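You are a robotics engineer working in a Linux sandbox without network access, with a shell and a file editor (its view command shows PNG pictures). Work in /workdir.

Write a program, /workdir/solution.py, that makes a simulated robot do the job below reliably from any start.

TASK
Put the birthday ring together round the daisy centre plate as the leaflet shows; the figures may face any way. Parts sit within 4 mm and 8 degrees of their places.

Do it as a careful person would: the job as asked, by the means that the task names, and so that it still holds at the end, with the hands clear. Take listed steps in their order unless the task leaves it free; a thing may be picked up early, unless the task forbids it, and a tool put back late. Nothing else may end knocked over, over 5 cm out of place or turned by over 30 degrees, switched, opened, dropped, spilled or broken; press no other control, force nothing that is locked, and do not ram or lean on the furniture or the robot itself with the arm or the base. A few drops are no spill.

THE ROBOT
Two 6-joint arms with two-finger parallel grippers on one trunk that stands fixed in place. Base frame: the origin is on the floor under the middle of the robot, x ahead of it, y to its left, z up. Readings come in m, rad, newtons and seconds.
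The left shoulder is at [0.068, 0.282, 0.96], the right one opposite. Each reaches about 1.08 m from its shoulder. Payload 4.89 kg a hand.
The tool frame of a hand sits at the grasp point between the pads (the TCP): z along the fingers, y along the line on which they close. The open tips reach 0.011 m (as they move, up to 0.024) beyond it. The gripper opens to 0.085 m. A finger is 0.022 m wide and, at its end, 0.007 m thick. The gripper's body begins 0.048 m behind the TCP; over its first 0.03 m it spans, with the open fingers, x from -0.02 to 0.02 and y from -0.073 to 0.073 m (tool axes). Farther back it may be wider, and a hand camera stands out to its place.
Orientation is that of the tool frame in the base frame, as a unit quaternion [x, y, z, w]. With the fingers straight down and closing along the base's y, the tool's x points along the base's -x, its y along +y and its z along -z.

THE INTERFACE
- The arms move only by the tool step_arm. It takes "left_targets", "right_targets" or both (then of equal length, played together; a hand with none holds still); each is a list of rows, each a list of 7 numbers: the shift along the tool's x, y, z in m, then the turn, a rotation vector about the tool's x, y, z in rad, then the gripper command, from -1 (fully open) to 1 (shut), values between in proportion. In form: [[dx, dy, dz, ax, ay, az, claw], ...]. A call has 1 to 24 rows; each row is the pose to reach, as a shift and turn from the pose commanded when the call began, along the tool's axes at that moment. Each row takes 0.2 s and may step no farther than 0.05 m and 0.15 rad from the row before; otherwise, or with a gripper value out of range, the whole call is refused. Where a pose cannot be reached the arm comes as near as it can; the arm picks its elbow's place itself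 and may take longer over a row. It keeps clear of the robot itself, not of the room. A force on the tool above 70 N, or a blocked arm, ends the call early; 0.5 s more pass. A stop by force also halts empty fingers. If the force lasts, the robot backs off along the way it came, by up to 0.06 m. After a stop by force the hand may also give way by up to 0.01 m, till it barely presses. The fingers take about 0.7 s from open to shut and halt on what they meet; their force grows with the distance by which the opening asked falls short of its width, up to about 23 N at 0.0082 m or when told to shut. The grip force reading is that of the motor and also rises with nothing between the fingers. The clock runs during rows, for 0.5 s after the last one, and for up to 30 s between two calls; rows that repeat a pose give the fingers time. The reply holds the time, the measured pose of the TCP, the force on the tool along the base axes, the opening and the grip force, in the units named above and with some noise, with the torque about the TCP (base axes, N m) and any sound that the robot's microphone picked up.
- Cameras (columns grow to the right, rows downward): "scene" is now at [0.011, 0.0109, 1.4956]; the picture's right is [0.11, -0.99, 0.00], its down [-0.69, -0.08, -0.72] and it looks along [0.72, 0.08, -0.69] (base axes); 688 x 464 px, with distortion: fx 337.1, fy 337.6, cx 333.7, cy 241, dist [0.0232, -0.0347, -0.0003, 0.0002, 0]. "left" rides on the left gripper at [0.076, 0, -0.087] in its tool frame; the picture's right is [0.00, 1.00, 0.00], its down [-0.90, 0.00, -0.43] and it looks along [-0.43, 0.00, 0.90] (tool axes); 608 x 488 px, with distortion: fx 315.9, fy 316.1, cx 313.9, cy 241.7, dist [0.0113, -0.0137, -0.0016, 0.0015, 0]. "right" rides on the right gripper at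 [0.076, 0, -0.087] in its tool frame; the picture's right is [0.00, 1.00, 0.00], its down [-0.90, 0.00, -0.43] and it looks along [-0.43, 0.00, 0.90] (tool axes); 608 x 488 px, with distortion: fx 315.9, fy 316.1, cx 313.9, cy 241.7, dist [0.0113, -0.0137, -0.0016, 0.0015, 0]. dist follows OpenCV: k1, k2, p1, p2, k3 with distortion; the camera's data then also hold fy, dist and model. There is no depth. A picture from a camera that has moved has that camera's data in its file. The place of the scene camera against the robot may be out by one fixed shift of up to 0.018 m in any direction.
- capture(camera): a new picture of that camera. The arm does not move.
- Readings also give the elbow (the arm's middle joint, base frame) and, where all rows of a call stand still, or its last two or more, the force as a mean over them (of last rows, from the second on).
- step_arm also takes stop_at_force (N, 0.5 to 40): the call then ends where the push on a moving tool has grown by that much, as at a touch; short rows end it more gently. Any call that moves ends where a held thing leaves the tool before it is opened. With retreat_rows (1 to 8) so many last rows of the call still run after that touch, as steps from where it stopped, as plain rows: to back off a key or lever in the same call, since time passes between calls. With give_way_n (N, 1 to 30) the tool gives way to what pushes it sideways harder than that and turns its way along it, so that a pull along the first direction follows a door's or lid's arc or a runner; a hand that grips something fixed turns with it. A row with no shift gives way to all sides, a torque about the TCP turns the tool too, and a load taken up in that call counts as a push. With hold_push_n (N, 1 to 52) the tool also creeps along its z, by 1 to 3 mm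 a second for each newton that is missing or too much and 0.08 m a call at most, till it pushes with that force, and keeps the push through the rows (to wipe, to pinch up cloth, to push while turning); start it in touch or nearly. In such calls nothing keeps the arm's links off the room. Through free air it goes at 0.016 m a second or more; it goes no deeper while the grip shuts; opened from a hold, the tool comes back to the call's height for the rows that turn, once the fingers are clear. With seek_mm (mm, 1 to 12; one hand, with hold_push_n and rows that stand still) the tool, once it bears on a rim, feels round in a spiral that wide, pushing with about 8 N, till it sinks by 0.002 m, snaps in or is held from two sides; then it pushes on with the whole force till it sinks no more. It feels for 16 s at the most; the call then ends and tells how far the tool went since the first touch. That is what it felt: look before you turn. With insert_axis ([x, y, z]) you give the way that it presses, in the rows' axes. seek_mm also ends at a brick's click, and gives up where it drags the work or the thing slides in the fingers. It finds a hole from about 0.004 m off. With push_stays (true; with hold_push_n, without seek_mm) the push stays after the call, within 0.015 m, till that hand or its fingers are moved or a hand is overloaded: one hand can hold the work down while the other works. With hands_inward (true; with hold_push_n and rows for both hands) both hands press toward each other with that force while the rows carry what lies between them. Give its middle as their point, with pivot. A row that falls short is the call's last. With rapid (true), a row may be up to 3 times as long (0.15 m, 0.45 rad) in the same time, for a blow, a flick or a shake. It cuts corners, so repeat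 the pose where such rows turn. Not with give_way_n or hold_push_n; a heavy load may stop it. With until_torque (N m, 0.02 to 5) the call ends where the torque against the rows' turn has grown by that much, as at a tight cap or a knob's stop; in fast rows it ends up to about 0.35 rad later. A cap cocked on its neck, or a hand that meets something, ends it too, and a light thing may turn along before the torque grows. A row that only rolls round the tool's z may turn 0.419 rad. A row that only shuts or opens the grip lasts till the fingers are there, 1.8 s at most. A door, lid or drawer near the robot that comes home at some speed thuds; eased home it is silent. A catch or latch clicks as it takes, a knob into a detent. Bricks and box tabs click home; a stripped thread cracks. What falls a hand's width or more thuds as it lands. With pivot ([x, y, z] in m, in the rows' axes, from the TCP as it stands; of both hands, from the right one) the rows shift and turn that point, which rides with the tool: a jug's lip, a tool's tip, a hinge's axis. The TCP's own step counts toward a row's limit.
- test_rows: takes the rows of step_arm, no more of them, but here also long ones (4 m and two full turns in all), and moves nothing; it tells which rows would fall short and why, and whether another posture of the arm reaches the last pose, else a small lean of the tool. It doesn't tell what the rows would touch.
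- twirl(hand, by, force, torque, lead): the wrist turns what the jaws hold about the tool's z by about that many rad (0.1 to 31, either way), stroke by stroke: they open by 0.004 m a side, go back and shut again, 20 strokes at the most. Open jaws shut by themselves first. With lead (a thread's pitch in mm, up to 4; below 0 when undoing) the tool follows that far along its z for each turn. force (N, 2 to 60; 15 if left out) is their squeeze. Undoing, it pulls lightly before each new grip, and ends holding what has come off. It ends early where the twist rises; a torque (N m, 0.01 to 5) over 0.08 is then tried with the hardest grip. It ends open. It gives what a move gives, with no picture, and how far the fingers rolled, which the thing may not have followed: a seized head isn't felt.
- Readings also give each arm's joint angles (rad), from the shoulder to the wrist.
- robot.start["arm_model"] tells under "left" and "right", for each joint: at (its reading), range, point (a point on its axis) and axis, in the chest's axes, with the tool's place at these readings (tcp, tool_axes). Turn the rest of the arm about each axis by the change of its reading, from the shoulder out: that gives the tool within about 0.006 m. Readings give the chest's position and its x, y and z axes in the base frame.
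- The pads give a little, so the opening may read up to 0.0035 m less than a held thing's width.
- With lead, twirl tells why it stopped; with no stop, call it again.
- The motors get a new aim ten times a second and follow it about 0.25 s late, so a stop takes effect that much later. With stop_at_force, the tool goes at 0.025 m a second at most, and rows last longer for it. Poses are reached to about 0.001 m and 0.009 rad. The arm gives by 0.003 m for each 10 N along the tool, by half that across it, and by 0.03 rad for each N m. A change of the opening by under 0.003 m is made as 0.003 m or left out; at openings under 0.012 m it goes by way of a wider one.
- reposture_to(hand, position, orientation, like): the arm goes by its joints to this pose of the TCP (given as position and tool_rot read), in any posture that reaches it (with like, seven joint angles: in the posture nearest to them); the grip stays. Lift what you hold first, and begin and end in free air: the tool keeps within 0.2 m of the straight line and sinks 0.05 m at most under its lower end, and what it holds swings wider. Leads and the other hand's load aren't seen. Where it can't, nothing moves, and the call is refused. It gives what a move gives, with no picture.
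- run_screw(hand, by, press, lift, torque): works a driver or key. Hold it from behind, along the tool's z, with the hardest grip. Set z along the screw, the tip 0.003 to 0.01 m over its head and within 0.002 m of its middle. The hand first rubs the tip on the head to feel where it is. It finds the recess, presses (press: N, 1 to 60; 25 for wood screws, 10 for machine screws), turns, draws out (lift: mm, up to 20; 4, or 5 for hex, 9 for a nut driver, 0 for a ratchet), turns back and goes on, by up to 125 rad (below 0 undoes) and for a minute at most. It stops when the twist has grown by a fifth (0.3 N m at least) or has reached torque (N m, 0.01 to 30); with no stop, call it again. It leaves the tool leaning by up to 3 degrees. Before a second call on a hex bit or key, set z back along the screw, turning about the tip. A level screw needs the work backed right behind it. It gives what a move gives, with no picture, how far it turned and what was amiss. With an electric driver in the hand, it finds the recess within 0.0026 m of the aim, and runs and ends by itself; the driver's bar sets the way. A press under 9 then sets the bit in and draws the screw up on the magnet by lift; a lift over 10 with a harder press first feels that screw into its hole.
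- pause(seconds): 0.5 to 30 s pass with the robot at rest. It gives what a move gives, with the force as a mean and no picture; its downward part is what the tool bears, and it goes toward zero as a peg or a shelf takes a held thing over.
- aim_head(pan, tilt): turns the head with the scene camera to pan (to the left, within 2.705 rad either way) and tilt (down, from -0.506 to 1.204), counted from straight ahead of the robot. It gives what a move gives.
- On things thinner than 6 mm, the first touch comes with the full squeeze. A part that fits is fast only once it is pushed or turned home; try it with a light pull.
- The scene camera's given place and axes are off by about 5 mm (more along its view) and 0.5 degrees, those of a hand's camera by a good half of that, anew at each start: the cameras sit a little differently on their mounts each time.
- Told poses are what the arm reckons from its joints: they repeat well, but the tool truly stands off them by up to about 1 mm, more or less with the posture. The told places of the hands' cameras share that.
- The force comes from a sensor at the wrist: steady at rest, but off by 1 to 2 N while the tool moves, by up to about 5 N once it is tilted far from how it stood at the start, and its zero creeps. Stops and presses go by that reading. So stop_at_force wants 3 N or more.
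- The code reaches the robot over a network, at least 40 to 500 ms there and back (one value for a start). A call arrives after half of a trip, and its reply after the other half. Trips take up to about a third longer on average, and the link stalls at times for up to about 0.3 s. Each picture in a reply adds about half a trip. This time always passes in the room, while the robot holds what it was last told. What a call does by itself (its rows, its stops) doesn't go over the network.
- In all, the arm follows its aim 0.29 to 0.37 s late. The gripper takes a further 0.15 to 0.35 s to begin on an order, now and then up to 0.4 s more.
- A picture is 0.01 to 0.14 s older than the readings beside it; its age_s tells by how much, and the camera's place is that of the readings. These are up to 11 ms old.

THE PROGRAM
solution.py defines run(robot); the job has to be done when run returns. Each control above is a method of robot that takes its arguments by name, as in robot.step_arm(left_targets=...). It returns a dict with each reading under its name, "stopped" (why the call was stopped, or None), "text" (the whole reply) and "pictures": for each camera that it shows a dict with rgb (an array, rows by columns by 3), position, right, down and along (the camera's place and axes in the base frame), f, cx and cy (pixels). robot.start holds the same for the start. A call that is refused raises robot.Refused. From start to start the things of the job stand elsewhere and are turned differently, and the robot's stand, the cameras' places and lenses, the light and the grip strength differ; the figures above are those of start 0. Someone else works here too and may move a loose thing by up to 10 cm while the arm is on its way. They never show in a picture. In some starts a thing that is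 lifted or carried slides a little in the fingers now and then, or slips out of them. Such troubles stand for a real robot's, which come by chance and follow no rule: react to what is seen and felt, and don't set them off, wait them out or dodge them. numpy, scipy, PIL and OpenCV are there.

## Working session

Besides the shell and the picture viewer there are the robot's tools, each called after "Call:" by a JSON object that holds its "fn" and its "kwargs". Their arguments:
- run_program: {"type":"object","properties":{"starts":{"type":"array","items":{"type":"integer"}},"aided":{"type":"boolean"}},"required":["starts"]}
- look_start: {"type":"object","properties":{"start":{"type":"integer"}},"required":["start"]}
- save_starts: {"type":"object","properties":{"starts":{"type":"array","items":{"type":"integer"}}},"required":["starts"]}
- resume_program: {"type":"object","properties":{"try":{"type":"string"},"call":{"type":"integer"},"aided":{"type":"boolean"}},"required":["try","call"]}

Start 0 reads:
clock: 0.0
left_position: [0.588, 0.3145, 1.0026]
left_tool_rot: [0.0, 1.0, 0.0, 0.0]
left_wrist_force: [0.0, 0.0, 0.0]
left_torque: [0.0, 0.0, 0.0]
left_opening: 0.0851
left_grasp_force: 0.0
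left_joint angles: [-0.054, 0.127, 0.0, 1.799, 1.927, 1.571, -0.054]
left_elbow: [0.115, 0.4159, 1.3821]
right_position: [0.3965, -0.5981, 1.0166]
right_tool_rot: [0.001, 1.0, 0.001, -0.001]
right_wrist_force: [0.0, 0.0, 0.0]
right_torque: [0.0, 0.0, 0.0]
right_opening: 0.0851
right_grasp_force: 0.0
right_joint angles: [-0.845, -0.284, 0.0, 2.136, 1.85, 1.571, -0.843]
right_elbow: [-0.0141, -0.326, 1.3679]
chest position: [-0.0001, -0.0001, 0.9601]
chest axes: [[1.0, -0.0004, 0.0], [0.0004, 1.0, 0.0], [0.0, 0.0, 1.0]]
head pan, tilt: [0.112, 0.768]
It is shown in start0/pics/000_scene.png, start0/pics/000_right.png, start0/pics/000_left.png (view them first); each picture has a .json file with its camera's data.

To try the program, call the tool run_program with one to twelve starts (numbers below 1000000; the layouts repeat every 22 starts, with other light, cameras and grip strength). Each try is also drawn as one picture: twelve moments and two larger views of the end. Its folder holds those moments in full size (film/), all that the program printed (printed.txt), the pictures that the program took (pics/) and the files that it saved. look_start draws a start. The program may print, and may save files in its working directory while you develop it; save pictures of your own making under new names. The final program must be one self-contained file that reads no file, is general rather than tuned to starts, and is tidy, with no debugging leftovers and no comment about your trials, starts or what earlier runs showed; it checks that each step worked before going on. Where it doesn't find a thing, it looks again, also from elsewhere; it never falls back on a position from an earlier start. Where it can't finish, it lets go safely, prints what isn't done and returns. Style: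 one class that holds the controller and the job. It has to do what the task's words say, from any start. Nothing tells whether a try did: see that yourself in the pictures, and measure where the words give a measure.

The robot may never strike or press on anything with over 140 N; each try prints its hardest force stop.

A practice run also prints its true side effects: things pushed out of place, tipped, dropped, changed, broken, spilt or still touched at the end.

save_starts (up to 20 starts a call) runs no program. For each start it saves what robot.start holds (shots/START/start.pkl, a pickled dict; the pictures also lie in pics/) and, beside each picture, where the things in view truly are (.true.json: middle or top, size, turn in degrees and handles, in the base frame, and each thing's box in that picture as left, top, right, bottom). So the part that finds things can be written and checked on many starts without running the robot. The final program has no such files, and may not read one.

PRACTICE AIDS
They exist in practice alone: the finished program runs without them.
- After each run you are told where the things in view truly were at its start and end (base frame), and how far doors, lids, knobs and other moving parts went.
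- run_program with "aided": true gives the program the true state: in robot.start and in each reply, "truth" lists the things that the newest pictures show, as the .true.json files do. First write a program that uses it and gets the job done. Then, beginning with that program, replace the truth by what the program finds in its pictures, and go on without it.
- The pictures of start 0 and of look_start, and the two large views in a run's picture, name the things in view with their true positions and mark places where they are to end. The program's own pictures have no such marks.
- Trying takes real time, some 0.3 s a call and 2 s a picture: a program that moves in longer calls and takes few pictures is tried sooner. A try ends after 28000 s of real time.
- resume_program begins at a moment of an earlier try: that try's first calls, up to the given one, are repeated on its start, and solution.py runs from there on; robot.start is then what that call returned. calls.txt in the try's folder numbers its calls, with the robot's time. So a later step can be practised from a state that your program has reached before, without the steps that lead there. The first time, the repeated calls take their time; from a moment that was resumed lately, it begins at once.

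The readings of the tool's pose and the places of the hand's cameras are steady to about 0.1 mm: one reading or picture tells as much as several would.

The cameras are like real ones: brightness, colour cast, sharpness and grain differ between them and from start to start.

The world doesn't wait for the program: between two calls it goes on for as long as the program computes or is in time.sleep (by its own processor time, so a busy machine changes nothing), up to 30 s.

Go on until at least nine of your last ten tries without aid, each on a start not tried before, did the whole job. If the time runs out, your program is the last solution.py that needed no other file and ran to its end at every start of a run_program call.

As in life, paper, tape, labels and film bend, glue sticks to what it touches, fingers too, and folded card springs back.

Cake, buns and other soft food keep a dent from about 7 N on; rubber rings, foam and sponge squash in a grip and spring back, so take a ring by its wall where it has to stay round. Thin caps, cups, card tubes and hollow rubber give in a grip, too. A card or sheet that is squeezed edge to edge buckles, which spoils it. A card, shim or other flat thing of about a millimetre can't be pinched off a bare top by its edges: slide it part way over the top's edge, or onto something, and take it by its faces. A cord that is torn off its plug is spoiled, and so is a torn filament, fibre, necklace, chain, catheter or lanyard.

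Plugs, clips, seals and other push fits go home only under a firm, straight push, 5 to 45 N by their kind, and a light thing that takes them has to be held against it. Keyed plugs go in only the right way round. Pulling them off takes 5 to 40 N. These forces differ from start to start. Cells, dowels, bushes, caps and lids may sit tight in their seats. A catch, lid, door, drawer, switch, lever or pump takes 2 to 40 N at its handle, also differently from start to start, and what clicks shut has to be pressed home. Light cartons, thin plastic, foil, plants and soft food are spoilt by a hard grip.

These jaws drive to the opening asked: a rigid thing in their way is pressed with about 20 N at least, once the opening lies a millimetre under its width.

```bash
cd /workdir && ls -laR . | head -50 && cat start0/pics/*.json
```

```text
.:
total 16
drwxr-xr-x  4 agent agent 4096 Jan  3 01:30 .
drwxr-xr-x 22 root  root  4096 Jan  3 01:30 ..
drwxr-xr-x  2 agent agent 4096 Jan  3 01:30 pics
drwxr-xr-x  3 agent agent 4096 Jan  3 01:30 start0

./pics:
total 8
drwxr-xr-x 2 agent agent 4096 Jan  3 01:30 .
drwxr-xr-x 4 agent agent 4096 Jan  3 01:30 ..

./start0:
total 12
drwxr-xr-x 3 agent agent 4096 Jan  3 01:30 .
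drwxr-xr-x 4 agent agent 4096 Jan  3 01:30 ..
drwxr-xr-x 2 agent agent 4096 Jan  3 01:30 pics

./start0/pics:
total 1148
drwxr-xr-x 2 agent agent   4096 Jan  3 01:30 .
drwxr-xr-x 3 agent agent   4096 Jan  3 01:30 ..
-rw-r--r-- 1 agent agent    276 Jan  1  1970 000_left.json
-rw-r--r-- 1 agent agent 382370 Jan  1  1970 000_left.png
-rw-r--r-- 1 agent agent    274 Jan  1  1970 000_right.json
-rw-r--r-- 1 agent agent 337433 Jan  1  1970 000_right.png
-rw-r--r-- 1 agent agent    276 Jan  1  1970 000_scene.json
-rw-r--r-- 1 agent agent 429949 Jan  1  1970 000_scene.png
{"position": [0.5127, 0.3127, 1.0898], "right": [-0.0012, 1.0, -0.0009], "down": [0.9031, 0.0015, 0.4294], "along": [0.4294, -0.0003, -0.9031], "f": 315.9, "cx": 313.9, "cy": 241.7, "fy": 316.1, "dist": [0.0113, -0.0137, -0.0016, 0.0015, 0], "model": "radial", "age_s": 0.028}{"position": [0.3207, -0.5975, 1.1032], "right": [0.001, 1.0, 0.0015], "down": [0.9037, -0.0016, 0.4281], "along": [0.4281, 0.0009, -0.9037], "f": 315.9, "cx": 313.9, "cy": 241.7, "fy": 316.1, "dist": [0.0113, -0.0137, -0.0016, 0.0015, 0], "model": "radial", "age_s": 0.039}{"position": [0.011, 0.0109, 1.4956], "right": [0.1107, -0.9939, 0.0], "down": [-0.6899, -0.0769, -0.7198], "along": [0.7154, 0.0797, -0.6942], "f": 337.1, "cx": 333.7, "cy": 241.0, "fy": 337.6, "dist": [0.0232, -0.0347, -0.0003, 0.0002, 0], "model": "radial", "age_s": 0.027}
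```

View /workdir/start0/pics/000_scene.png

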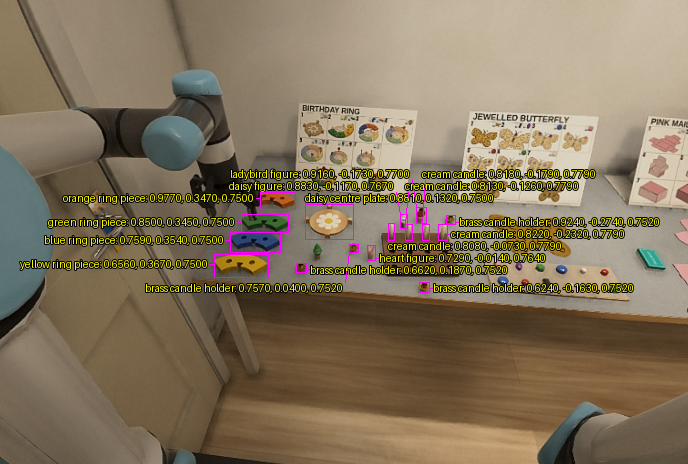

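View /workdir/start0/pics/000_left.png

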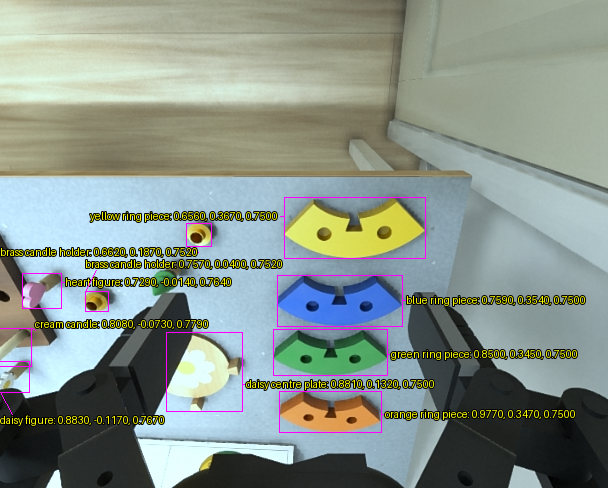

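View /workdir/start0/pics/000_right.png

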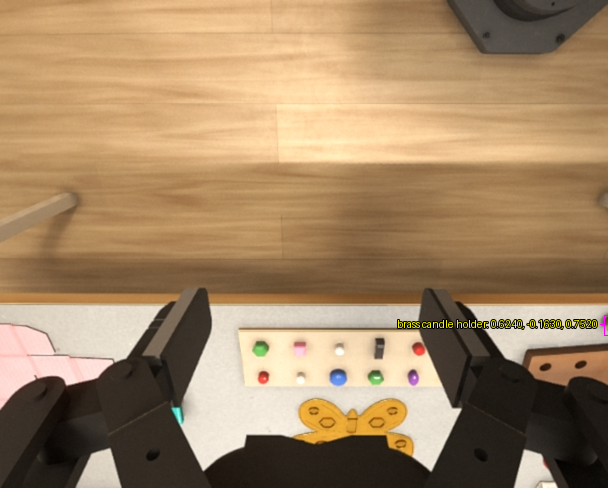

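Call:
{"fn": "save_starts", "kwargs": {"starts": [0,1,2,3,4,5,6,7,8,9,10,11,12,13,14,15,16,17,18,19]}}

```text
shots/0: start.pkl, pics/000_scene.true.json, pics/000_right.true.json, pics/000_left.true.json
shots/1: start.pkl, pics/000_scene.true.json, pics/000_right.true.json, pics/000_left.true.json
shots/2: start.pkl, pics/000_scene.true.json, pics/000_right.true.json, pics/000_left.true.json
shots/3: start.pkl, pics/000_scene.true.json, pics/000_right.true.json, pics/000_left.true.json
shots/4: start.pkl, pics/000_scene.true.json, pics/000_right.true.json, pics/000_left.true.json
shots/5: start.pkl, pics/000_scene.true.json, pics/000_right.true.json, pics/000_left.true.json
shots/6: start.pkl, pics/000_scene.true.json, pics/000_right.true.json, pics/000_left.true.json
shots/7: start.pkl, pics/000_scene.true.json, pics/000_right.true.json, pics/000_left.true.json
shots/8: start.pkl, pics/000_scene.true.json, pics/000_right.true.json, pics/000_left.true.json
shots/9: start.pkl, pics/000_scene.true.json, pics/000_right.true.json, pics/000_left.true.json
shots/10: start.pkl, pics/000_scene.true.json, pics/000_right.true.json, pics/000_left.true.json
shots/11: start.pkl, pics/000_scene.true.json, pics/000_right.true.json, pics/000_left.true.json
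shots/12: start.pkl, pics/000_scene.true.json, pics/000_right.true.json, pics/000_left.true.json
shots/13: start.pkl, pics/000_scene.true.json, pics/000_right.true.json, pics/000_left.true.json
shots/14: start.pkl, pics/000_scene.true.json, pics/000_right.true.json, pics/000_left.true.json
shots/15: start.pkl, pics/000_scene.true.json, pics/000_right.true.json, pics/000_left.true.json
shots/16: start.pkl, pics/000_scene.true.json, pics/000_right.true.json, pics/000_left.true.json
shots/17: start.pkl, pics/000_scene.true.json, pics/000_right.true.json, pics/000_left.true.json
shots/18: start.pkl, pics/000_scene.true.json, pics/000_right.true.json, pics/000_left.true.json
shots/19: start.pkl, pics/000_scene.true.json, pics/000_right.true.json, pics/000_left.true.json
```

Call:
{"fn": "look_start", "kwargs": {"start": 1}}

```text
clock: 0.0
left_position: [0.6039, 0.2449, 0.9953]
left_tool_rot: [0.0, 1.0, 0.0, 0.0]
left_wrist_force: [0.0, 0.0, 0.0]
left_torque: [0.0, 0.0, 0.0]
left_opening: 0.0853
left_grasp_force: 0.0
left_joint angles: [0.073, 0.209, 0.0, 1.723, 1.932, 1.571, 0.075]
left_elbow: [0.148, 0.4058, 1.376]
right_position: [0.5926, -0.242, 1.0436]
right_tool_rot: [-0.002, 1.0, 0.0, -0.001]
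right_wrist_force: [0.0, 0.0, 0.0]
right_torque: [0.0, 0.0, 0.0]
right_opening: 0.0853
right_grasp_force: 0.1
right_joint angles: [0.082, 0.154, 0.0, 1.66, 1.812, 1.571, 0.079]
right_elbow: [0.1242, -0.4078, 1.3799]
chest position: [0.0001, -0.0, 0.9598]
chest axes: [[1.0, -0.0004, 0.0], [0.0004, 1.0, 0.0], [0.0, 0.0, 1.0]]
head pan, tilt: [0.23, 0.586]
pictures: runs/002_start1/pics/000_scene.png, runs/002_start1/pics/000_right.png, runs/002_start1/pics/000_left.png
```

```bash
cd /workdir && cat shots/0/pics/000_scene.true.json; echo; python3 -c "
import pickle
d=pickle.load(open('shots/0/start.pkl','rb'))
for k,v in d.items():
    if k=='pictures':
        for c,p in v.items(): print(c,{a:(b if a!='rgb' else b.shape) for a,b in p.items()})
    else: print(k,v)
"; nproc; free -g; python3 -c "import cv2,scipy,numpy;print(cv2.__version__,scipy.__version__,numpy.__version__)"; pip list 2>/dev/null
```

```text
{"time_s": 0.0, "things": [{"name": "daisy centre plate", "centre": [0.881, 0.132, 0.75], "size": [0.16, 0.16, 0.02], "yaw": -176.0, "tilt": 0, "foot_top_z": [0.74, 0.76], "box": [305, 204, 353, 239]}, {"name": "green ring piece", "centre": [0.85, 0.345, 0.75], "size": [0.068, 0.162, 0.02], "yaw": 0.0, "tilt": 0, "foot_top_z": [0.74, 0.76], "box": [241, 214, 288, 232]}, {"name": "brass candle holder", "centre": [0.624, -0.163, 0.752], "size": [0.028, 0.028, 0.024], "yaw": 109.0, "tilt": 0, "foot_top_z": [0.74, 0.764], "box": [419, 282, 429, 292]}, {"name": "cream candle", "centre": [0.808, -0.073, 0.779], "size": [0.012, 0.012, 0.07], "yaw": -85.0, "tilt": 0, "foot_top_z": [0.744, 0.814], "box": [388, 223, 394, 240]}, {"name": "heart figure", "centre": [0.729, -0.014, 0.764], "size": [0.034, 0.016, 0.049], "yaw": 161.0, "tilt": 0, "foot_top_z": [0.74, 0.789], "box":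 [367, 245, 375, 260]}, {"name": "yellow ring piece", "centre": [0.656, 0.367, 0.75], "size": [0.068, 0.162, 0.02], "yaw": 1.0, "tilt": 0, "foot_top_z": [0.74, 0.76], "box": [214, 254, 268, 277]}, {"name": "brass candle holder", "centre": [0.662, 0.187, 0.752], "size": [0.028, 0.028, 0.024], "yaw": -7.0, "tilt": 0, "foot_top_z": [0.74, 0.764], "box": [296, 263, 306, 272]}, {"name": "cream candle", "centre": [0.813, -0.126, 0.779], "size": [0.012, 0.012, 0.07], "yaw": -85.0, "tilt": 0, "foot_top_z": [0.744, 0.814], "box": [405, 224, 412, 240]}, {"name": "daisy figure", "centre": [0.883, -0.117, 0.767], "size": [0.031, 0.016, 0.054], "yaw": -20.0, "tilt": 0, "foot_top_z": [0.74, 0.794], "box": [400, 214, 407, 228]}, {"name": "orange ring piece", "centre": [0.977, 0.347, 0.75], "size": [0.068, 0.162, 0.02], "yaw": -5.0, "tilt": 0, "foot_top_z": [0.74, 0.76], "box": [260, 192, 295, 209]}, {"name": "brass candle holder", "centre": [0.757, 0.04, 0.752], "size": [0.028, 0.028, 0.024], "yaw": -52.0, "tilt": 0, "foot_top_z": [0.74, 0.764], "box": [349, 244, 358, 252]}, {"name": "cream candle", "centre": [0.818, -0.179, 0.779], "size": [0.012, 0.012, 0.07], "yaw": -85.0, "tilt": 0, "foot_top_z": [0.744, 0.814], "box": [422, 224, 429, 240]}, {"name": "ladybird figure", "centre": [0.916, -0.173, 0.77], "size": [0.03, 0.016, 0.06], "yaw": 109.0, "tilt": 0, "foot_top_z": [0.74, 0.8], "box": [416, 207, 426, 223]}, {"name": "blue ring piece", "centre": [0.759, 0.354, 0.75], "size": [0.068, 0.162, 0.02], "yaw": 0.0, "tilt": 0, "foot_top_z": [0.74, 0.76], "box": [230, 232, 280, 252]}, {"name": "brass candle holder", "centre": [0.924, -0.274, 0.752], "size": [0.028, 0.028, 0.024], "yaw": 61.0, "tilt": 0, "foot_top_z": [0.74, 0.764], "box": [446, 215, 455, 224]}, {"name": "cream candle", "centre":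 [0.822, -0.232, 0.779], "size": [0.012, 0.012, 0.07], "yaw": -85.0, "tilt": 0, "foot_top_z": [0.744, 0.814], "box": [438, 224, 447, 240]}]}
stopped None
text clock: 0.0
left_position: [0.588, 0.3145, 1.0026]
left_tool_rot: [0.0, 1.0, 0.0, 0.0]
left_wrist_force: [0.0, 0.0, 0.0]
left_torque: [0.0, 0.0, 0.0]
left_opening: 0.0851
left_grasp_force: 0.0
left_joint angles: [-0.054, 0.127, 0.0, 1.799, 1.927, 1.571, -0.054]
left_elbow: [0.115, 0.4159, 1.3821]
right_position: [0.3965, -0.5981, 1.0166]
right_tool_rot: [0.001, 1.0, 0.001, -0.001]
right_wrist_force: [0.0, 0.0, 0.0]
right_torque: [0.0, 0.0, 0.0]
right_opening: 0.0851
right_grasp_force: 0.0
right_joint angles: [-0.845, -0.284, 0.0, 2.136, 1.85, 1.571, -0.843]
right_elbow: [-0.0141, -0.326, 1.3679]
chest position: [-0.0001, -0.0001, 0.9601]
chest axes: [[1.0, -0.0004, 0.0], [0.0004, 1.0, 0.0], [0.0, 0.0, 1.0]]
head pan, tilt: [0.112, 0.768]
clock 0.0
left_position [0.588, 0.3145, 1.0026]
left_tool_rot [0.0, 1.0, 0.0, 0.0]
left_wrist_force [0.0, 0.0, 0.0]
left_torque [0.0, 0.0, 0.0]
left_opening 0.0851
left_grasp_force 0.0
left_joint angles [-0.054, 0.127, 0.0, 1.799, 1.927, 1.571, -0.054]
left_elbow [0.115, 0.4159, 1.3821]
right_position [0.3965, -0.5981, 1.0166]
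right_tool_rot [0.001, 1.0, 0.001, -0.001]
right_wrist_force [0.0, 0.0, 0.0]
right_torque [0.0, 0.0, 0.0]
right_opening 0.0851
right_grasp_force 0.0
right_joint angles [-0.845, -0.284, 0.0, 2.136, 1.85, 1.571, -0.843]
right_elbow [-0.0141, -0.326, 1.3679]
chest position [-0.0001, -0.0001, 0.9601]
chest axes [[1.0, -0.0004, 0.0], [0.0004, 1.0, 0.0], [0.0, 0.0, 1.0]]
head pan, tilt [0.112, 0.768]
scene {'position': array([0.011 , 0.0109, 1.4956]), 'right': array([ 0.1107, -0.9939,  0.    ]), 'down': array([-0.6899, -0.0769, -0.7198]), 'along': array([ 0.7154,  0.0797, -0.6942]), 'f': 337.1, 'cx': 333.7, 'cy': 241.0, 'fy': 337.6, 'dist': array([ 0.0232, -0.0347, -0.0003,  0.0002,  0.    ]), 'model': 'radial', 'age_s': 0.027, 'rgb': (464, 688, 3)}
right {'position': array([ 0.3207, -0.5975,  1.1032]), 'right': array([0.001 , 1.    , 0.0015]), 'down': array([ 0.9037, -0.0016,  0.4281]), 'along': array([ 4.281e-01,  9.000e-04, -9.037e-01]), 'f': 315.9, 'cx': 313.9, 'cy': 241.7, 'fy': 316.1, 'dist': array([ 0.0113, -0.0137, -0.0016,  0.0015,  0.    ]), 'model': 'radial', 'age_s': 0.039, 'rgb': (488, 608, 3)}
left {'position': array([0.5127, 0.3127, 1.0898]), 'right': array([-1.2e-03,  1.0e+00, -9.0e-04]), 'down': array([0.9031, 0.0015, 0.4294]), 'along': array([ 4.294e-01, -3.000e-04, -9.031e-01]), 'f': 315.9, 'cx': 313.9, 'cy': 241.7, 'fy': 316.1, 'dist': array([ 0.0113, -0.0137, -0.0016,  0.0015,  0.    ]), 'model': 'radial', 'age_s': 0.028, 'rgb': (488, 608, 3)}
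arm_model {'left': {'at': [-0.05498, 0.12776, 0.0, 1.79961, 1.92667, 1.5701, -0.05428], 'range': [[-2.96706, 2.96706], [-1.65806, 1.95477], [0.0, 0.0], [0.03491, 2.86234], [-1.15192, 4.76475], [-2.96706, 2.96706], [-3.05433, 3.05433]], 'point': [[0.06, 0.42, 0.0], [0.0676, 0.2822, 0.0], [0.0676, 0.2822, 0.0], [0.1145, 0.416, 0.4215], [0.4813, 0.4361, 0.2847], [0.4882, 0.3093, 0.2847], [0.588, 0.3148, 0.1846]], 'axis': [[0.0, 0.0, -1.0], [-0.0549, 0.9985, 0.0], [0.0, 0.0, 0.0], [-0.0549, 0.9985, 0.0], [0.0549, -0.9985, 0.0], [0.9985, 0.0549, -0.0006], [0.0006, 0.0008, 1.0]], 'slides': [False, False, False, False, False, False, False], 'tcp': [0.5879, 0.3146, 0.0426], 'tool_axes': [[-1.0, -0.0006, 0.0006], [-0.0006, 1.0, -0.0008], [-0.0006, -0.0008, -1.0]]}, 'right': {'at': [-0.84474, -0.28431, 0.0, 2.13698, 1.84987, 1.57132, -0.84299], 'range': [[-2.96706, 2.96706], [-1.65806, 1.95477], [0.0, 0.0], [0.03491, 2.86234], [-1.15192, 4.76475], [-2.96706, 2.96706], [-3.05433, 3.05433]], 'point': [[0.06, -0.42, 0.0], [0.1632, -0.3284, 0.0], [0.1632, -0.3284, 0.0], [-0.0139, -0.3262, 0.4079], [0.2361, -0.6078, 0.2989], [0.3311, -0.5234, 0.2989], [0.3972, -0.5981, 0.1986]], 'axis': [[0.0, 0.0, 1.0], [0.7478, 0.664, 0.0], [0.0, 0.0, 0.0], [0.7478, 0.664, 0.0], [-0.7478, -0.664, 0.0], [-0.664, 0.7478, 0.0027], [-0.0022, 0.0016, -1.0]], 'slides': [False, False, False, False, False, False, False], 'tcp': [0.3969, -0.5978, 0.0566], 'tool_axes': [[-1.0, 0.0016, 0.0022], [0.0016, 1.0, 0.0016], [-0.0022, 0.0016, -1.0]]}}
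2
               total        used        free      shared  buff/cache   available
Mem:               3           0           3           0           0           3
Swap:              0           0           0
4.12.0 1.16.1 2.3.5
```

View /workdir/runs/002_start1/pics/000_scene.png

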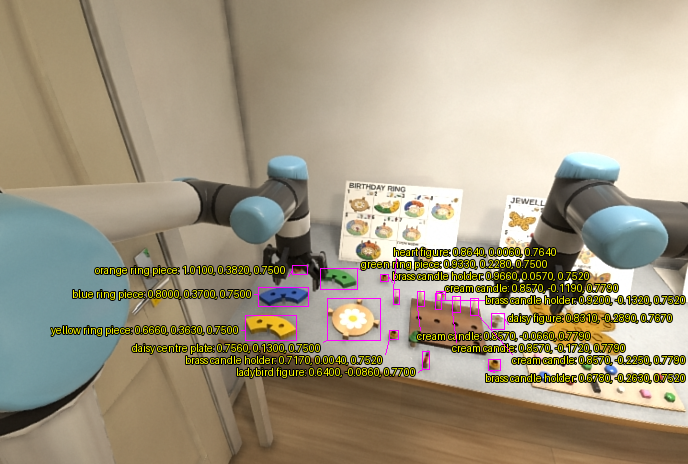

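View /workdir/shots/0/pics/000_scene.png

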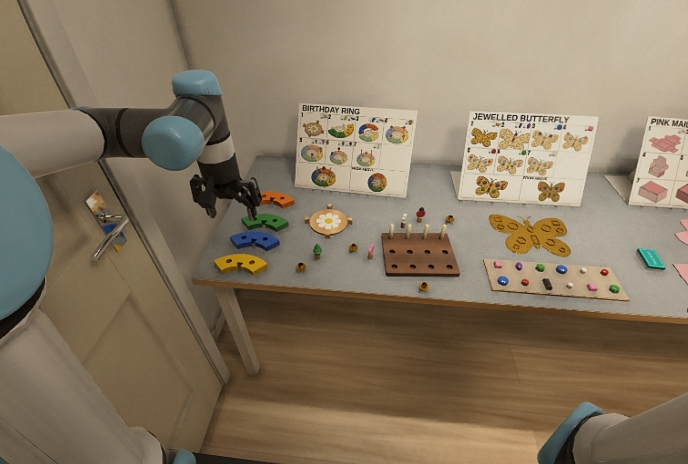

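```bash
cd /workdir && mkdir -p w && cat > w/mont.py <<'E'
import cv2,numpy as np,json
for k in range(0,20,4):
    ims=[]
    for s in range(k,k+4):
        im=cv2.imread(f'shots/{s}/pics/000_scene.png'); cv2.putText(im,str(s),(10,30),0,1,(0,0,255),2); ims.append(im)
    cv2.imwrite(f'w/m{k}.png',np.vstack([np.hstack(ims[:2]),np.hstack(ims[2:])]))
for s in range(20):
    seen={}
    for c in ('scene','left','right'):
        for t in json.load(open(f'shots/{s}/pics/000_{c}.true.json'))['things']:
            seen[(t['name'],tuple(t['centre']))]=t
    print('---',s)
    for (n,c),t in sorted(seen.items()): print('  ',n,c,t['size'],t['yaw'])
E
python3 w/mont.py | head -150
```

```text
--- 0
   blue ring piece (0.759, 0.354, 0.75) [0.068, 0.162, 0.02] 0.0
   brass candle holder (0.624, -0.163, 0.752) [0.028, 0.028, 0.024] 109.0
   brass candle holder (0.662, 0.187, 0.752) [0.028, 0.028, 0.024] -7.0
   brass candle holder (0.757, 0.04, 0.752) [0.028, 0.028, 0.024] -52.0
   brass candle holder (0.924, -0.274, 0.752) [0.028, 0.028, 0.024] 61.0
   cream candle (0.808, -0.073, 0.779) [0.012, 0.012, 0.07] -85.0
   cream candle (0.813, -0.126, 0.779) [0.012, 0.012, 0.07] -85.0
   cream candle (0.818, -0.179, 0.779) [0.012, 0.012, 0.07] -85.0
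   cream candle (0.822, -0.232, 0.779) [0.012, 0.012, 0.07] -85.0
   daisy centre plate (0.881, 0.132, 0.75) [0.16, 0.16, 0.02] -176.0
   daisy figure (0.883, -0.117, 0.767) [0.031, 0.016, 0.054] -20.0
   green ring piece (0.85, 0.345, 0.75) [0.068, 0.162, 0.02] 0.0
   heart figure (0.729, -0.014, 0.764) [0.034, 0.016, 0.049] 161.0
   ladybird figure (0.916, -0.173, 0.77) [0.03, 0.016, 0.06] 109.0
   orange ring piece (0.977, 0.347, 0.75) [0.068, 0.162, 0.02] -5.0
   yellow ring piece (0.656, 0.367, 0.75) [0.068, 0.162, 0.02] 1.0
--- 1
   blue ring piece (0.8, 0.37, 0.75) [0.068, 0.162, 0.02] 19.0
   brass candle holder (0.678, -0.263, 0.752) [0.028, 0.028, 0.024] 114.0
   brass candle holder (0.717, 0.004, 0.752) [0.028, 0.028, 0.024] 17.0
   brass candle holder (0.92, -0.132, 0.752) [0.028, 0.028, 0.024] 71.0
   brass candle holder (0.966, 0.057, 0.752) [0.028, 0.028, 0.024] 86.0
   cream candle (0.857, -0.225, 0.779) [0.012, 0.012, 0.07] -90.0
   cream candle (0.857, -0.172, 0.779) [0.012, 0.012, 0.07] -90.0
   cream candle (0.857, -0.119, 0.779) [0.012, 0.012, 0.07] -90.0
   cream candle (0.857, -0.066, 0.779) [0.012, 0.012, 0.07] -90.0
   daisy centre plate (0.756, 0.13, 0.75) [0.16, 0.16, 0.02] -5.0
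   daisy figure (0.831, -0.289, 0.767) [0.031, 0.016, 0.054] 80.0
   green ring piece (0.933, 0.228, 0.75) [0.068, 0.162, 0.02] -10.0
   heart figure (0.864, 0.006, 0.764) [0.034, 0.016, 0.049] -175.0
   ladybird figure (0.64, -0.086, 0.77) [0.03, 0.016, 0.06] -17.0
   orange ring piece (1.01, 0.382, 0.75) [0.068, 0.162, 0.02] 96.0
   yellow ring piece (0.666, 0.363, 0.75) [0.068, 0.162, 0.02] -1.0
--- 2
   blue ring piece (0.899, 0.124, 0.75) [0.068, 0.162, 0.02] -87.0
   brass candle holder (0.614, -0.106, 0.752) [0.028, 0.028, 0.024] -82.0
   brass candle holder (0.651, -0.265, 0.752) [0.028, 0.028, 0.024] -10.0
   brass candle holder (0.663, -0.021, 0.752) [0.028, 0.028, 0.024] 157.0
   brass candle holder (0.684, -0.092, 0.752) [0.028, 0.028, 0.024] 76.0
   cream candle (0.857, -0.225, 0.779) [0.012, 0.012, 0.07] -90.0
   cream candle (0.857, -0.172, 0.779) [0.012, 0.012, 0.07] -90.0
   cream candle (0.857, -0.119, 0.779) [0.012, 0.012, 0.07] -90.0
   cream candle (0.857, -0.066, 0.779) [0.012, 0.012, 0.07] -90.0
   daisy centre plate (0.692, 0.112, 0.75) [0.16, 0.16, 0.02] -170.0
   daisy figure (0.887, 0.015, 0.767) [0.031, 0.016, 0.054] -155.0
   green ring piece (0.787, 0.361, 0.75) [0.068, 0.162, 0.02] 172.0
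   heart figure (0.959, -0.087, 0.764) [0.034, 0.016, 0.049] 128.0
   ladybird figure (1.014, -0.001, 0.77) [0.03, 0.016, 0.06] 53.0
   orange ring piece (0.96, 0.377, 0.75) [0.068, 0.162, 0.02] 167.0
   yellow ring piece (0.687, 0.393, 0.75) [0.068, 0.162, 0.02] 3.0
--- 3
   blue ring piece (0.764, 0.345, 0.75) [0.068, 0.162, 0.02] 0.0
   brass candle holder (0.625, -0.107, 0.752) [0.028, 0.028, 0.024] 64.0
   brass candle holder (0.63, -0.172, 0.752) [0.028, 0.028, 0.024] -46.0
   brass candle holder (0.95, 0.056, 0.752) [0.028, 0.028, 0.024] 122.0
   brass candle holder (1.041, -0.236, 0.752) [0.028, 0.028, 0.024] -56.0
   cream candle (0.831, -0.053, 0.779) [0.012, 0.012, 0.07] -83.0
   cream candle (0.837, -0.106, 0.779) [0.012, 0.012, 0.07] -83.0
   cream candle (0.844, -0.158, 0.779) [0.012, 0.012, 0.07] -83.0
   cream candle (0.85, -0.211, 0.779) [0.012, 0.012, 0.07] -83.0
   daisy centre plate (0.75, 0.1, 0.75) [0.16, 0.16, 0.02] -12.0
   daisy figure (0.752, -0.306, 0.767) [0.031, 0.016, 0.054] 163.0
   green ring piece (0.857, 0.314, 0.75) [0.068, 0.162, 0.02] -4.0
   heart figure (0.954, -0.29, 0.764) [0.034, 0.016, 0.049] 22.0
   ladybird figure (0.902, 0.137, 0.77) [0.03, 0.016, 0.06] -167.0
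   orange ring piece (0.979, 0.27, 0.75) [0.068, 0.162, 0.02] -164.0
   yellow ring piece (0.665, 0.36, 0.75) [0.068, 0.162, 0.02] 7.0
--- 4
   blue ring piece (0.746, 0.365, 0.75) [0.068, 0.162, 0.02] 3.0
   brass candle holder (0.616, 0.129, 0.752) [0.028, 0.028, 0.024] 147.0
   brass candle holder (0.715, 0.069, 0.752) [0.028, 0.028, 0.024] 165.0
   brass candle holder (0.873, -0.167, 0.752) [0.028, 0.028, 0.024] 105.0
   brass candle holder (1.013, -0.072, 0.752) [0.028, 0.028, 0.024] -95.0
   cream candle (0.778, -0.222, 0.779) [0.012, 0.012, 0.07] -96.0
   cream candle (0.784, -0.169, 0.779) [0.012, 0.012, 0.07] -96.0
   cream candle (0.79, -0.116, 0.779) [0.012, 0.012, 0.07] -96.0
   cream candle (0.796, -0.064, 0.779) [0.012, 0.012, 0.07] -96.0
   daisy centre plate (0.858, 0.109, 0.75) [0.16, 0.16, 0.02] 120.0
   daisy figure (0.901, -0.113, 0.767) [0.031, 0.016, 0.054] -82.0
   green ring piece (0.85, 0.345, 0.75) [0.068, 0.162, 0.02] 0.0
   heart figure (0.66, 0.036, 0.764) [0.034, 0.016, 0.049] 105.0
   ladybird figure (1.006, -0.186, 0.77) [0.03, 0.016, 0.06] 77.0
   orange ring piece (0.973, 0.334, 0.75) [0.068, 0.162, 0.02] 10.0
   yellow ring piece (0.655, 0.346, 0.75) [0.068, 0.162, 0.02] -2.0
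--- 5
   blue ring piece (0.813, 0.368, 0.75) [0.068, 0.162, 0.02] 179.0
   brass candle holder (0.702, 0.08, 0.752) [0.028, 0.028, 0.024] 8.0
   brass candle holder (0.71, -0.179, 0.752) [0.028, 0.028, 0.024] -80.0
   brass candle holder (0.715, 0.13, 0.752) [0.028, 0.028, 0.024] -89.0
   brass candle holder (0.763, 0.067, 0.752) [0.028, 0.028, 0.024] -56.0
   cream candle (0.907, -0.225, 0.779) [0.012, 0.012, 0.07] -90.0
   cream candle (0.907, -0.172, 0.779) [0.012, 0.012, 0.07] -90.0
   cream candle (0.907, -0.119, 0.779) [0.012, 0.012, 0.07] -90.0
   cream candle (0.907, -0.066, 0.779) [0.012, 0.012, 0.07] -90.0
   daisy centre plate (0.894, 0.147, 0.75) [0.16, 0.16, 0.02] 179.0
   daisy figure (1.037, -0.041, 0.767) [0.031, 0.016, 0.054] -59.0
   green ring piece (0.9, 0.345, 0.75) [0.068, 0.162, 0.02] 0.0
   heart figure (0.764, 0.007, 0.764) [0.034, 0.016, 0.049] 40.0
   ladybird figure (0.731, 0.217, 0.77) [0.03, 0.016, 0.06] -27.0
   orange ring piece (1.032, 0.335, 0.75) [0.068, 0.162, 0.02] -4.0
   yellow ring piece (0.723, 0.375, 0.75) [0.068, 0.162, 0.02] 3.0
--- 6
   blue ring piece (0.764, 0.345, 0.75) [0.068, 0.162, 0.02] 0.0
   brass candle holder (0.62, 0.061, 0.752) [0.028, 0.028, 0.024] -163.0
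   brass candle holder (0.656, 0.202, 0.752) [0.028, 0.028, 0.024] 124.0
   brass candle holder (0.68, 0.022, 0.752) [0.028, 0.028, 0.024] 12.0
   brass candle holder (0.836, -0.318, 0.752) [0.028, 0.028, 0.024] -70.0
   cream candle (0.788, -0.248, 0.779) [0.012, 0.012, 0.07] -107.0
   cream candle (0.803, -0.197, 0.779) [0.012, 0.012, 0.07] -107.0
   cream candle (0.818, -0.146, 0.779) [0.012, 0.012, 0.07] -107.0
   cream candle (0.833, -0.096, 0.779) [0.012, 0.012, 0.07] -107.0
   daisy centre plate (0.833, 0.079, 0.75) [0.16, 0.16, 0.02] -84.0
   daisy figure (0.967, 0.007, 0.767) [0.031, 0.016, 0.054] 148.0
   green ring piece (0.875, 0.331, 0.75) [0.068, 0.162, 0.02] -8.0
   heart figure (0.945, 0.219, 0.764) [0.034, 0.016, 0.049] 99.0
   ladybird figure (0.782, 0.216, 0.77) [0.03, 0.016, 0.06] -100.0
   orange ring piece (0.987, 0.411, 0.75) [0.068, 0.162, 0.02] -175.0
   yellow ring piece (0.661, 0.359, 0.75) [0.068, 0.162, 0.02] 177.0
--- 7
   blue ring piece (0.756, 0.417, 0.75) [0.068, 0.162, 0.02] 1.0
   brass candle holder (0.672, -0.053, 0.752) [0.028, 0.028, 0.024] 41.0
   brass candle holder (0.824, -0.248, 0.752) [0.028, 0.028, 0.024] 107.0
   brass candle holder (0.945, -0.012, 0.752) [0.028, 0.028, 0.024] 60.0
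   brass candle holder (0.952, -0.076, 0.752) [0.028, 0.028, 0.024] -65.0
   cream candle (0.857, -0.175, 0.779) [0.012, 0.012, 0.07] -90.0
   cream candle (0.857, -0.122, 0.779) [0.012, 0.012, 0.07] -90.0
   cream candle (0.857, -0.069, 0.779) [0.012, 0.012, 0.07] -90.0
   cream candle (0.857, -0.016, 0.779) [0.012, 0.012, 0.07] -90.0
   daisy centre plate (0.85, 0.141, 0.75) [0.16, 0.16, 0.02] -179.0
   daisy figure (0.979, 0.101, 0.767) [0.031, 0.016, 0.054] 61.0
   green ring piece (0.664, 0.185, 0.75) [0.068, 0.162, 0.02] 28.0
   heart figure (0.773, -0.227, 0.764) [0.034, 0.016, 0.049] -95.0
   ladybird figure (0.643, 0.012, 0.77) [0.03, 0.016, 0.06] -143.0
   orange ring piece (0.902, 0.395, 0.75) [0.068, 0.162, 0.02] 45.0
   yellow ring piece (0.66, 0.395, 0.75) [0.068, 0.162, 0.02] 174.0
--- 8
   blue ring piece (0.764, 0.345, 0.75) [0.068, 0.162, 0.02] 0.0
   brass candle holder (0.656, 0.089, 0.752) [0.028, 0.028, 0.024] -109.0
   brass candle holder (0.694, -0.143, 0.752) [0.028, 0.028, 0.024] 67.0
   brass candle holder (0.716, -0.255, 0.752) [0.028, 0.028, 0.024] 79.0
   brass candle holder (0.912, -0.226, 0.752) [0.028, 0.028, 0.024] 7.0
   cream candle (0.879, 0.026, 0.779) [0.012, 0.012, 0.07] -83.0
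   cream candle (0.886, -0.027, 0.779) [0.012, 0.012, 0.07] -83.0
   cream candle (0.893, -0.08, 0.779) [0.012, 0.012, 0.07] -83.0
   cream candle (0.899, -0.132, 0.779) [0.012, 0.012, 0.07] -83.0
   daisy centre plate (0.932, 0.182, 0.75) [0.16, 0.16, 0.02] 178.0
   daisy figure (0.771, -0.283, 0.767) [0.031, 0.016, 0.054] -81.0
   green ring piece (0.86, 0.375, 0.75) [0.068, 0.162, 0.02] -6.0
   heart figure (0.738, 0.167, 0.764) [0.034, 0.016, 0.049] -77.0
```

View /workdir/w/m0.png

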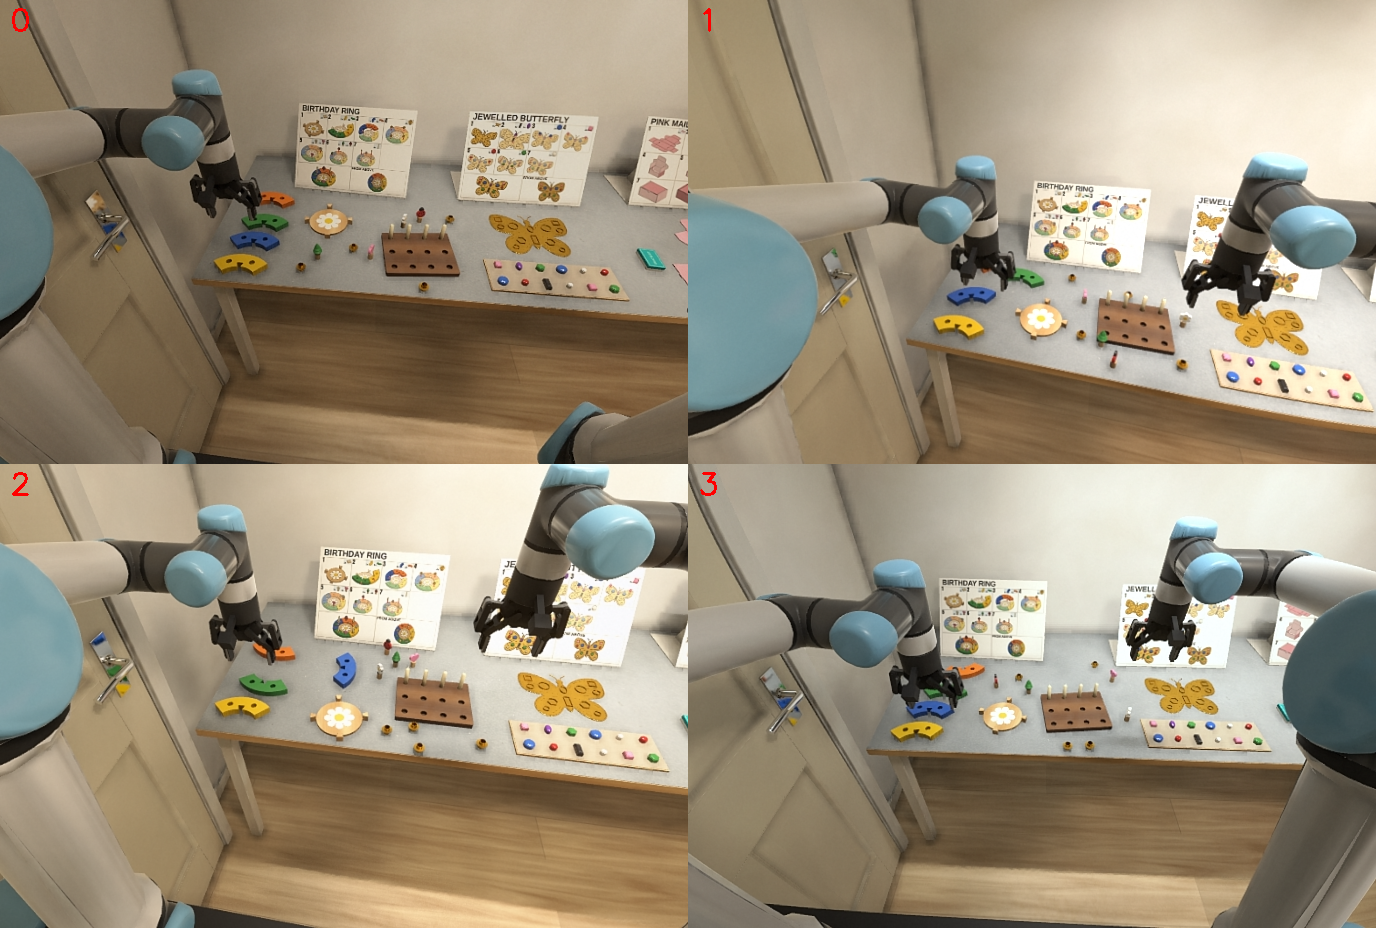

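View /workdir/w/m4.png

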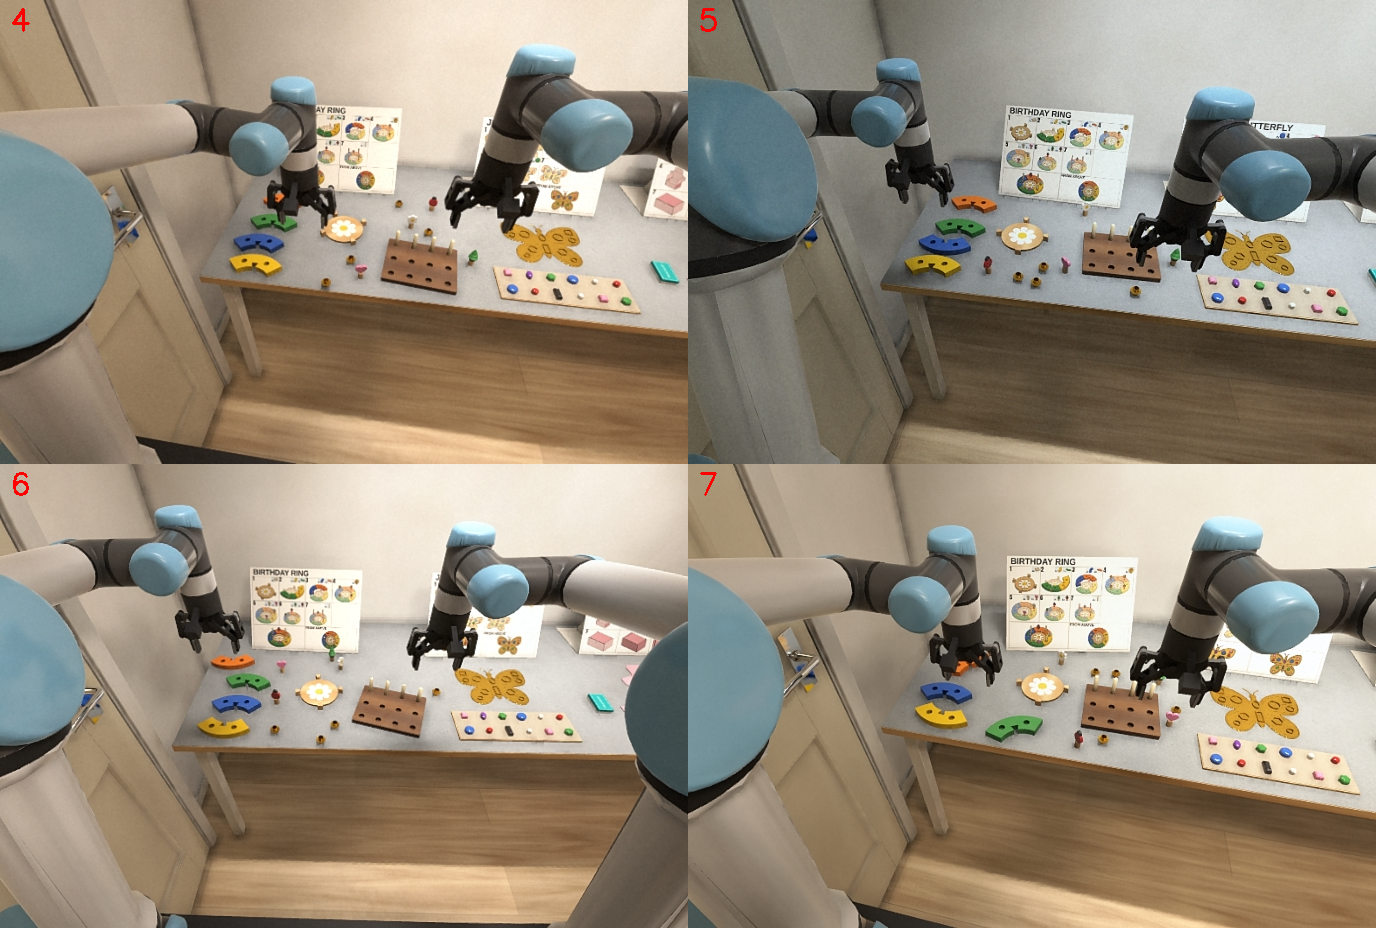

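```bash
cd /workdir && cat > w/base.py <<'E'
import numpy as np, cv2, pickle
from scipy.spatial.transform import Rotation as Rot

def down(yaw=0.0, pitch=0.0):
    """yaw 0: tool x along base -x (camera toward robot, looking away)."""
    R = np.diag([-1.0, 1.0, -1.0])
    return Rot.from_euler('z', yaw).as_matrix() @ Rot.from_euler('y', -pitch).as_matrix() @ R

class B:
    def __init__(s, robot):
        s.r = robot; s.last = robot.start
        s.p = {h: np.array(s.last[h+'_position']) for h in ('left','right')}
        s.R = {h: Rot.from_quat(s.last[h+'_tool_rot']).as_matrix() for h in ('left','right')}
        s.g = {'left': -1.0, 'right': -1.0}
        s.n = 0
    def move(s, h, p=None, R=None, g=None, step=0.04, rs=0.12, hold=0, **kw):
        p = s.p[h] if p is None else np.array(p, float); R = s.R[h] if R is None else R
        g = s.g[h] if g is None else g
        p0, R0 = s.p[h], s.R[h]
        rv = Rot.from_matrix(R0.T @ R).as_rotvec()
        n = max(1, int(np.ceil(max(np.linalg.norm(p-p0)/step, np.linalg.norm(rv)/rs))))
        poses = [(p0+(p-p0)*k/n, R0 @ Rot.from_rotvec(rv*k/n).as_matrix()) for k in range(1, n+1)] + [(p,R)]*hold
        for i in range(0, len(poses), 24):
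            ch = poses[i:i+24]
            rows = [[*(s.R[h].T @ (q-s.p[h])), *Rot.from_matrix(s.R[h].T @ Q).as_rotvec(), g] for q, Q in ch]
            s.last = s.r.step_arm(**{h+'_targets': [[float(v) for v in r] for r in rows]}, **kw)
            s.p[h], s.R[h] = ch[-1]
            if s.last['stopped']:
                print('STOP', s.last['stopped'])
                s.p[h] = np.array(s.last[h+'_position']); s.R[h] = Rot.from_quat(s.last[h+'_tool_rot']).as_matrix()
                break
        s.g[h] = g
        return s.last
    def snap(s, cam, name):
        r = s.r.capture(camera=cam)
        pic = r['pictures'][cam]
        pickle.dump({'pic': pic, 'truth': r.get('truth'), 'last': {k:v for k,v in s.last.items() if k!='pictures'}}, open(f'{name}.pkl','wb'))
        cv2.imwrite(f'{name}.png', pic['rgb'][..., ::-1])
        return r
E
cat w/base.py > solution.py; cat >> solution.py <<'E'

def run(robot):
    b = B(robot)
    r = b.move('left', [0.7,0.25,1.05], down(0, 0.4))
    print(r['text']); print(r.keys(), r['pictures'].keys())
    r = b.move('left', [0.92,0.10,1.0], down(0, 0.8), hold=1)
    print(r['text'])
    r = b.snap('left','leaf0'); print(r['text'])
    r = b.move('left', [1.0,0.10,0.93], down(0, 0.9), hold=1)
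    print(r['text'])
    b.snap('left','leaf1')
E
```

```text
(no output)
```

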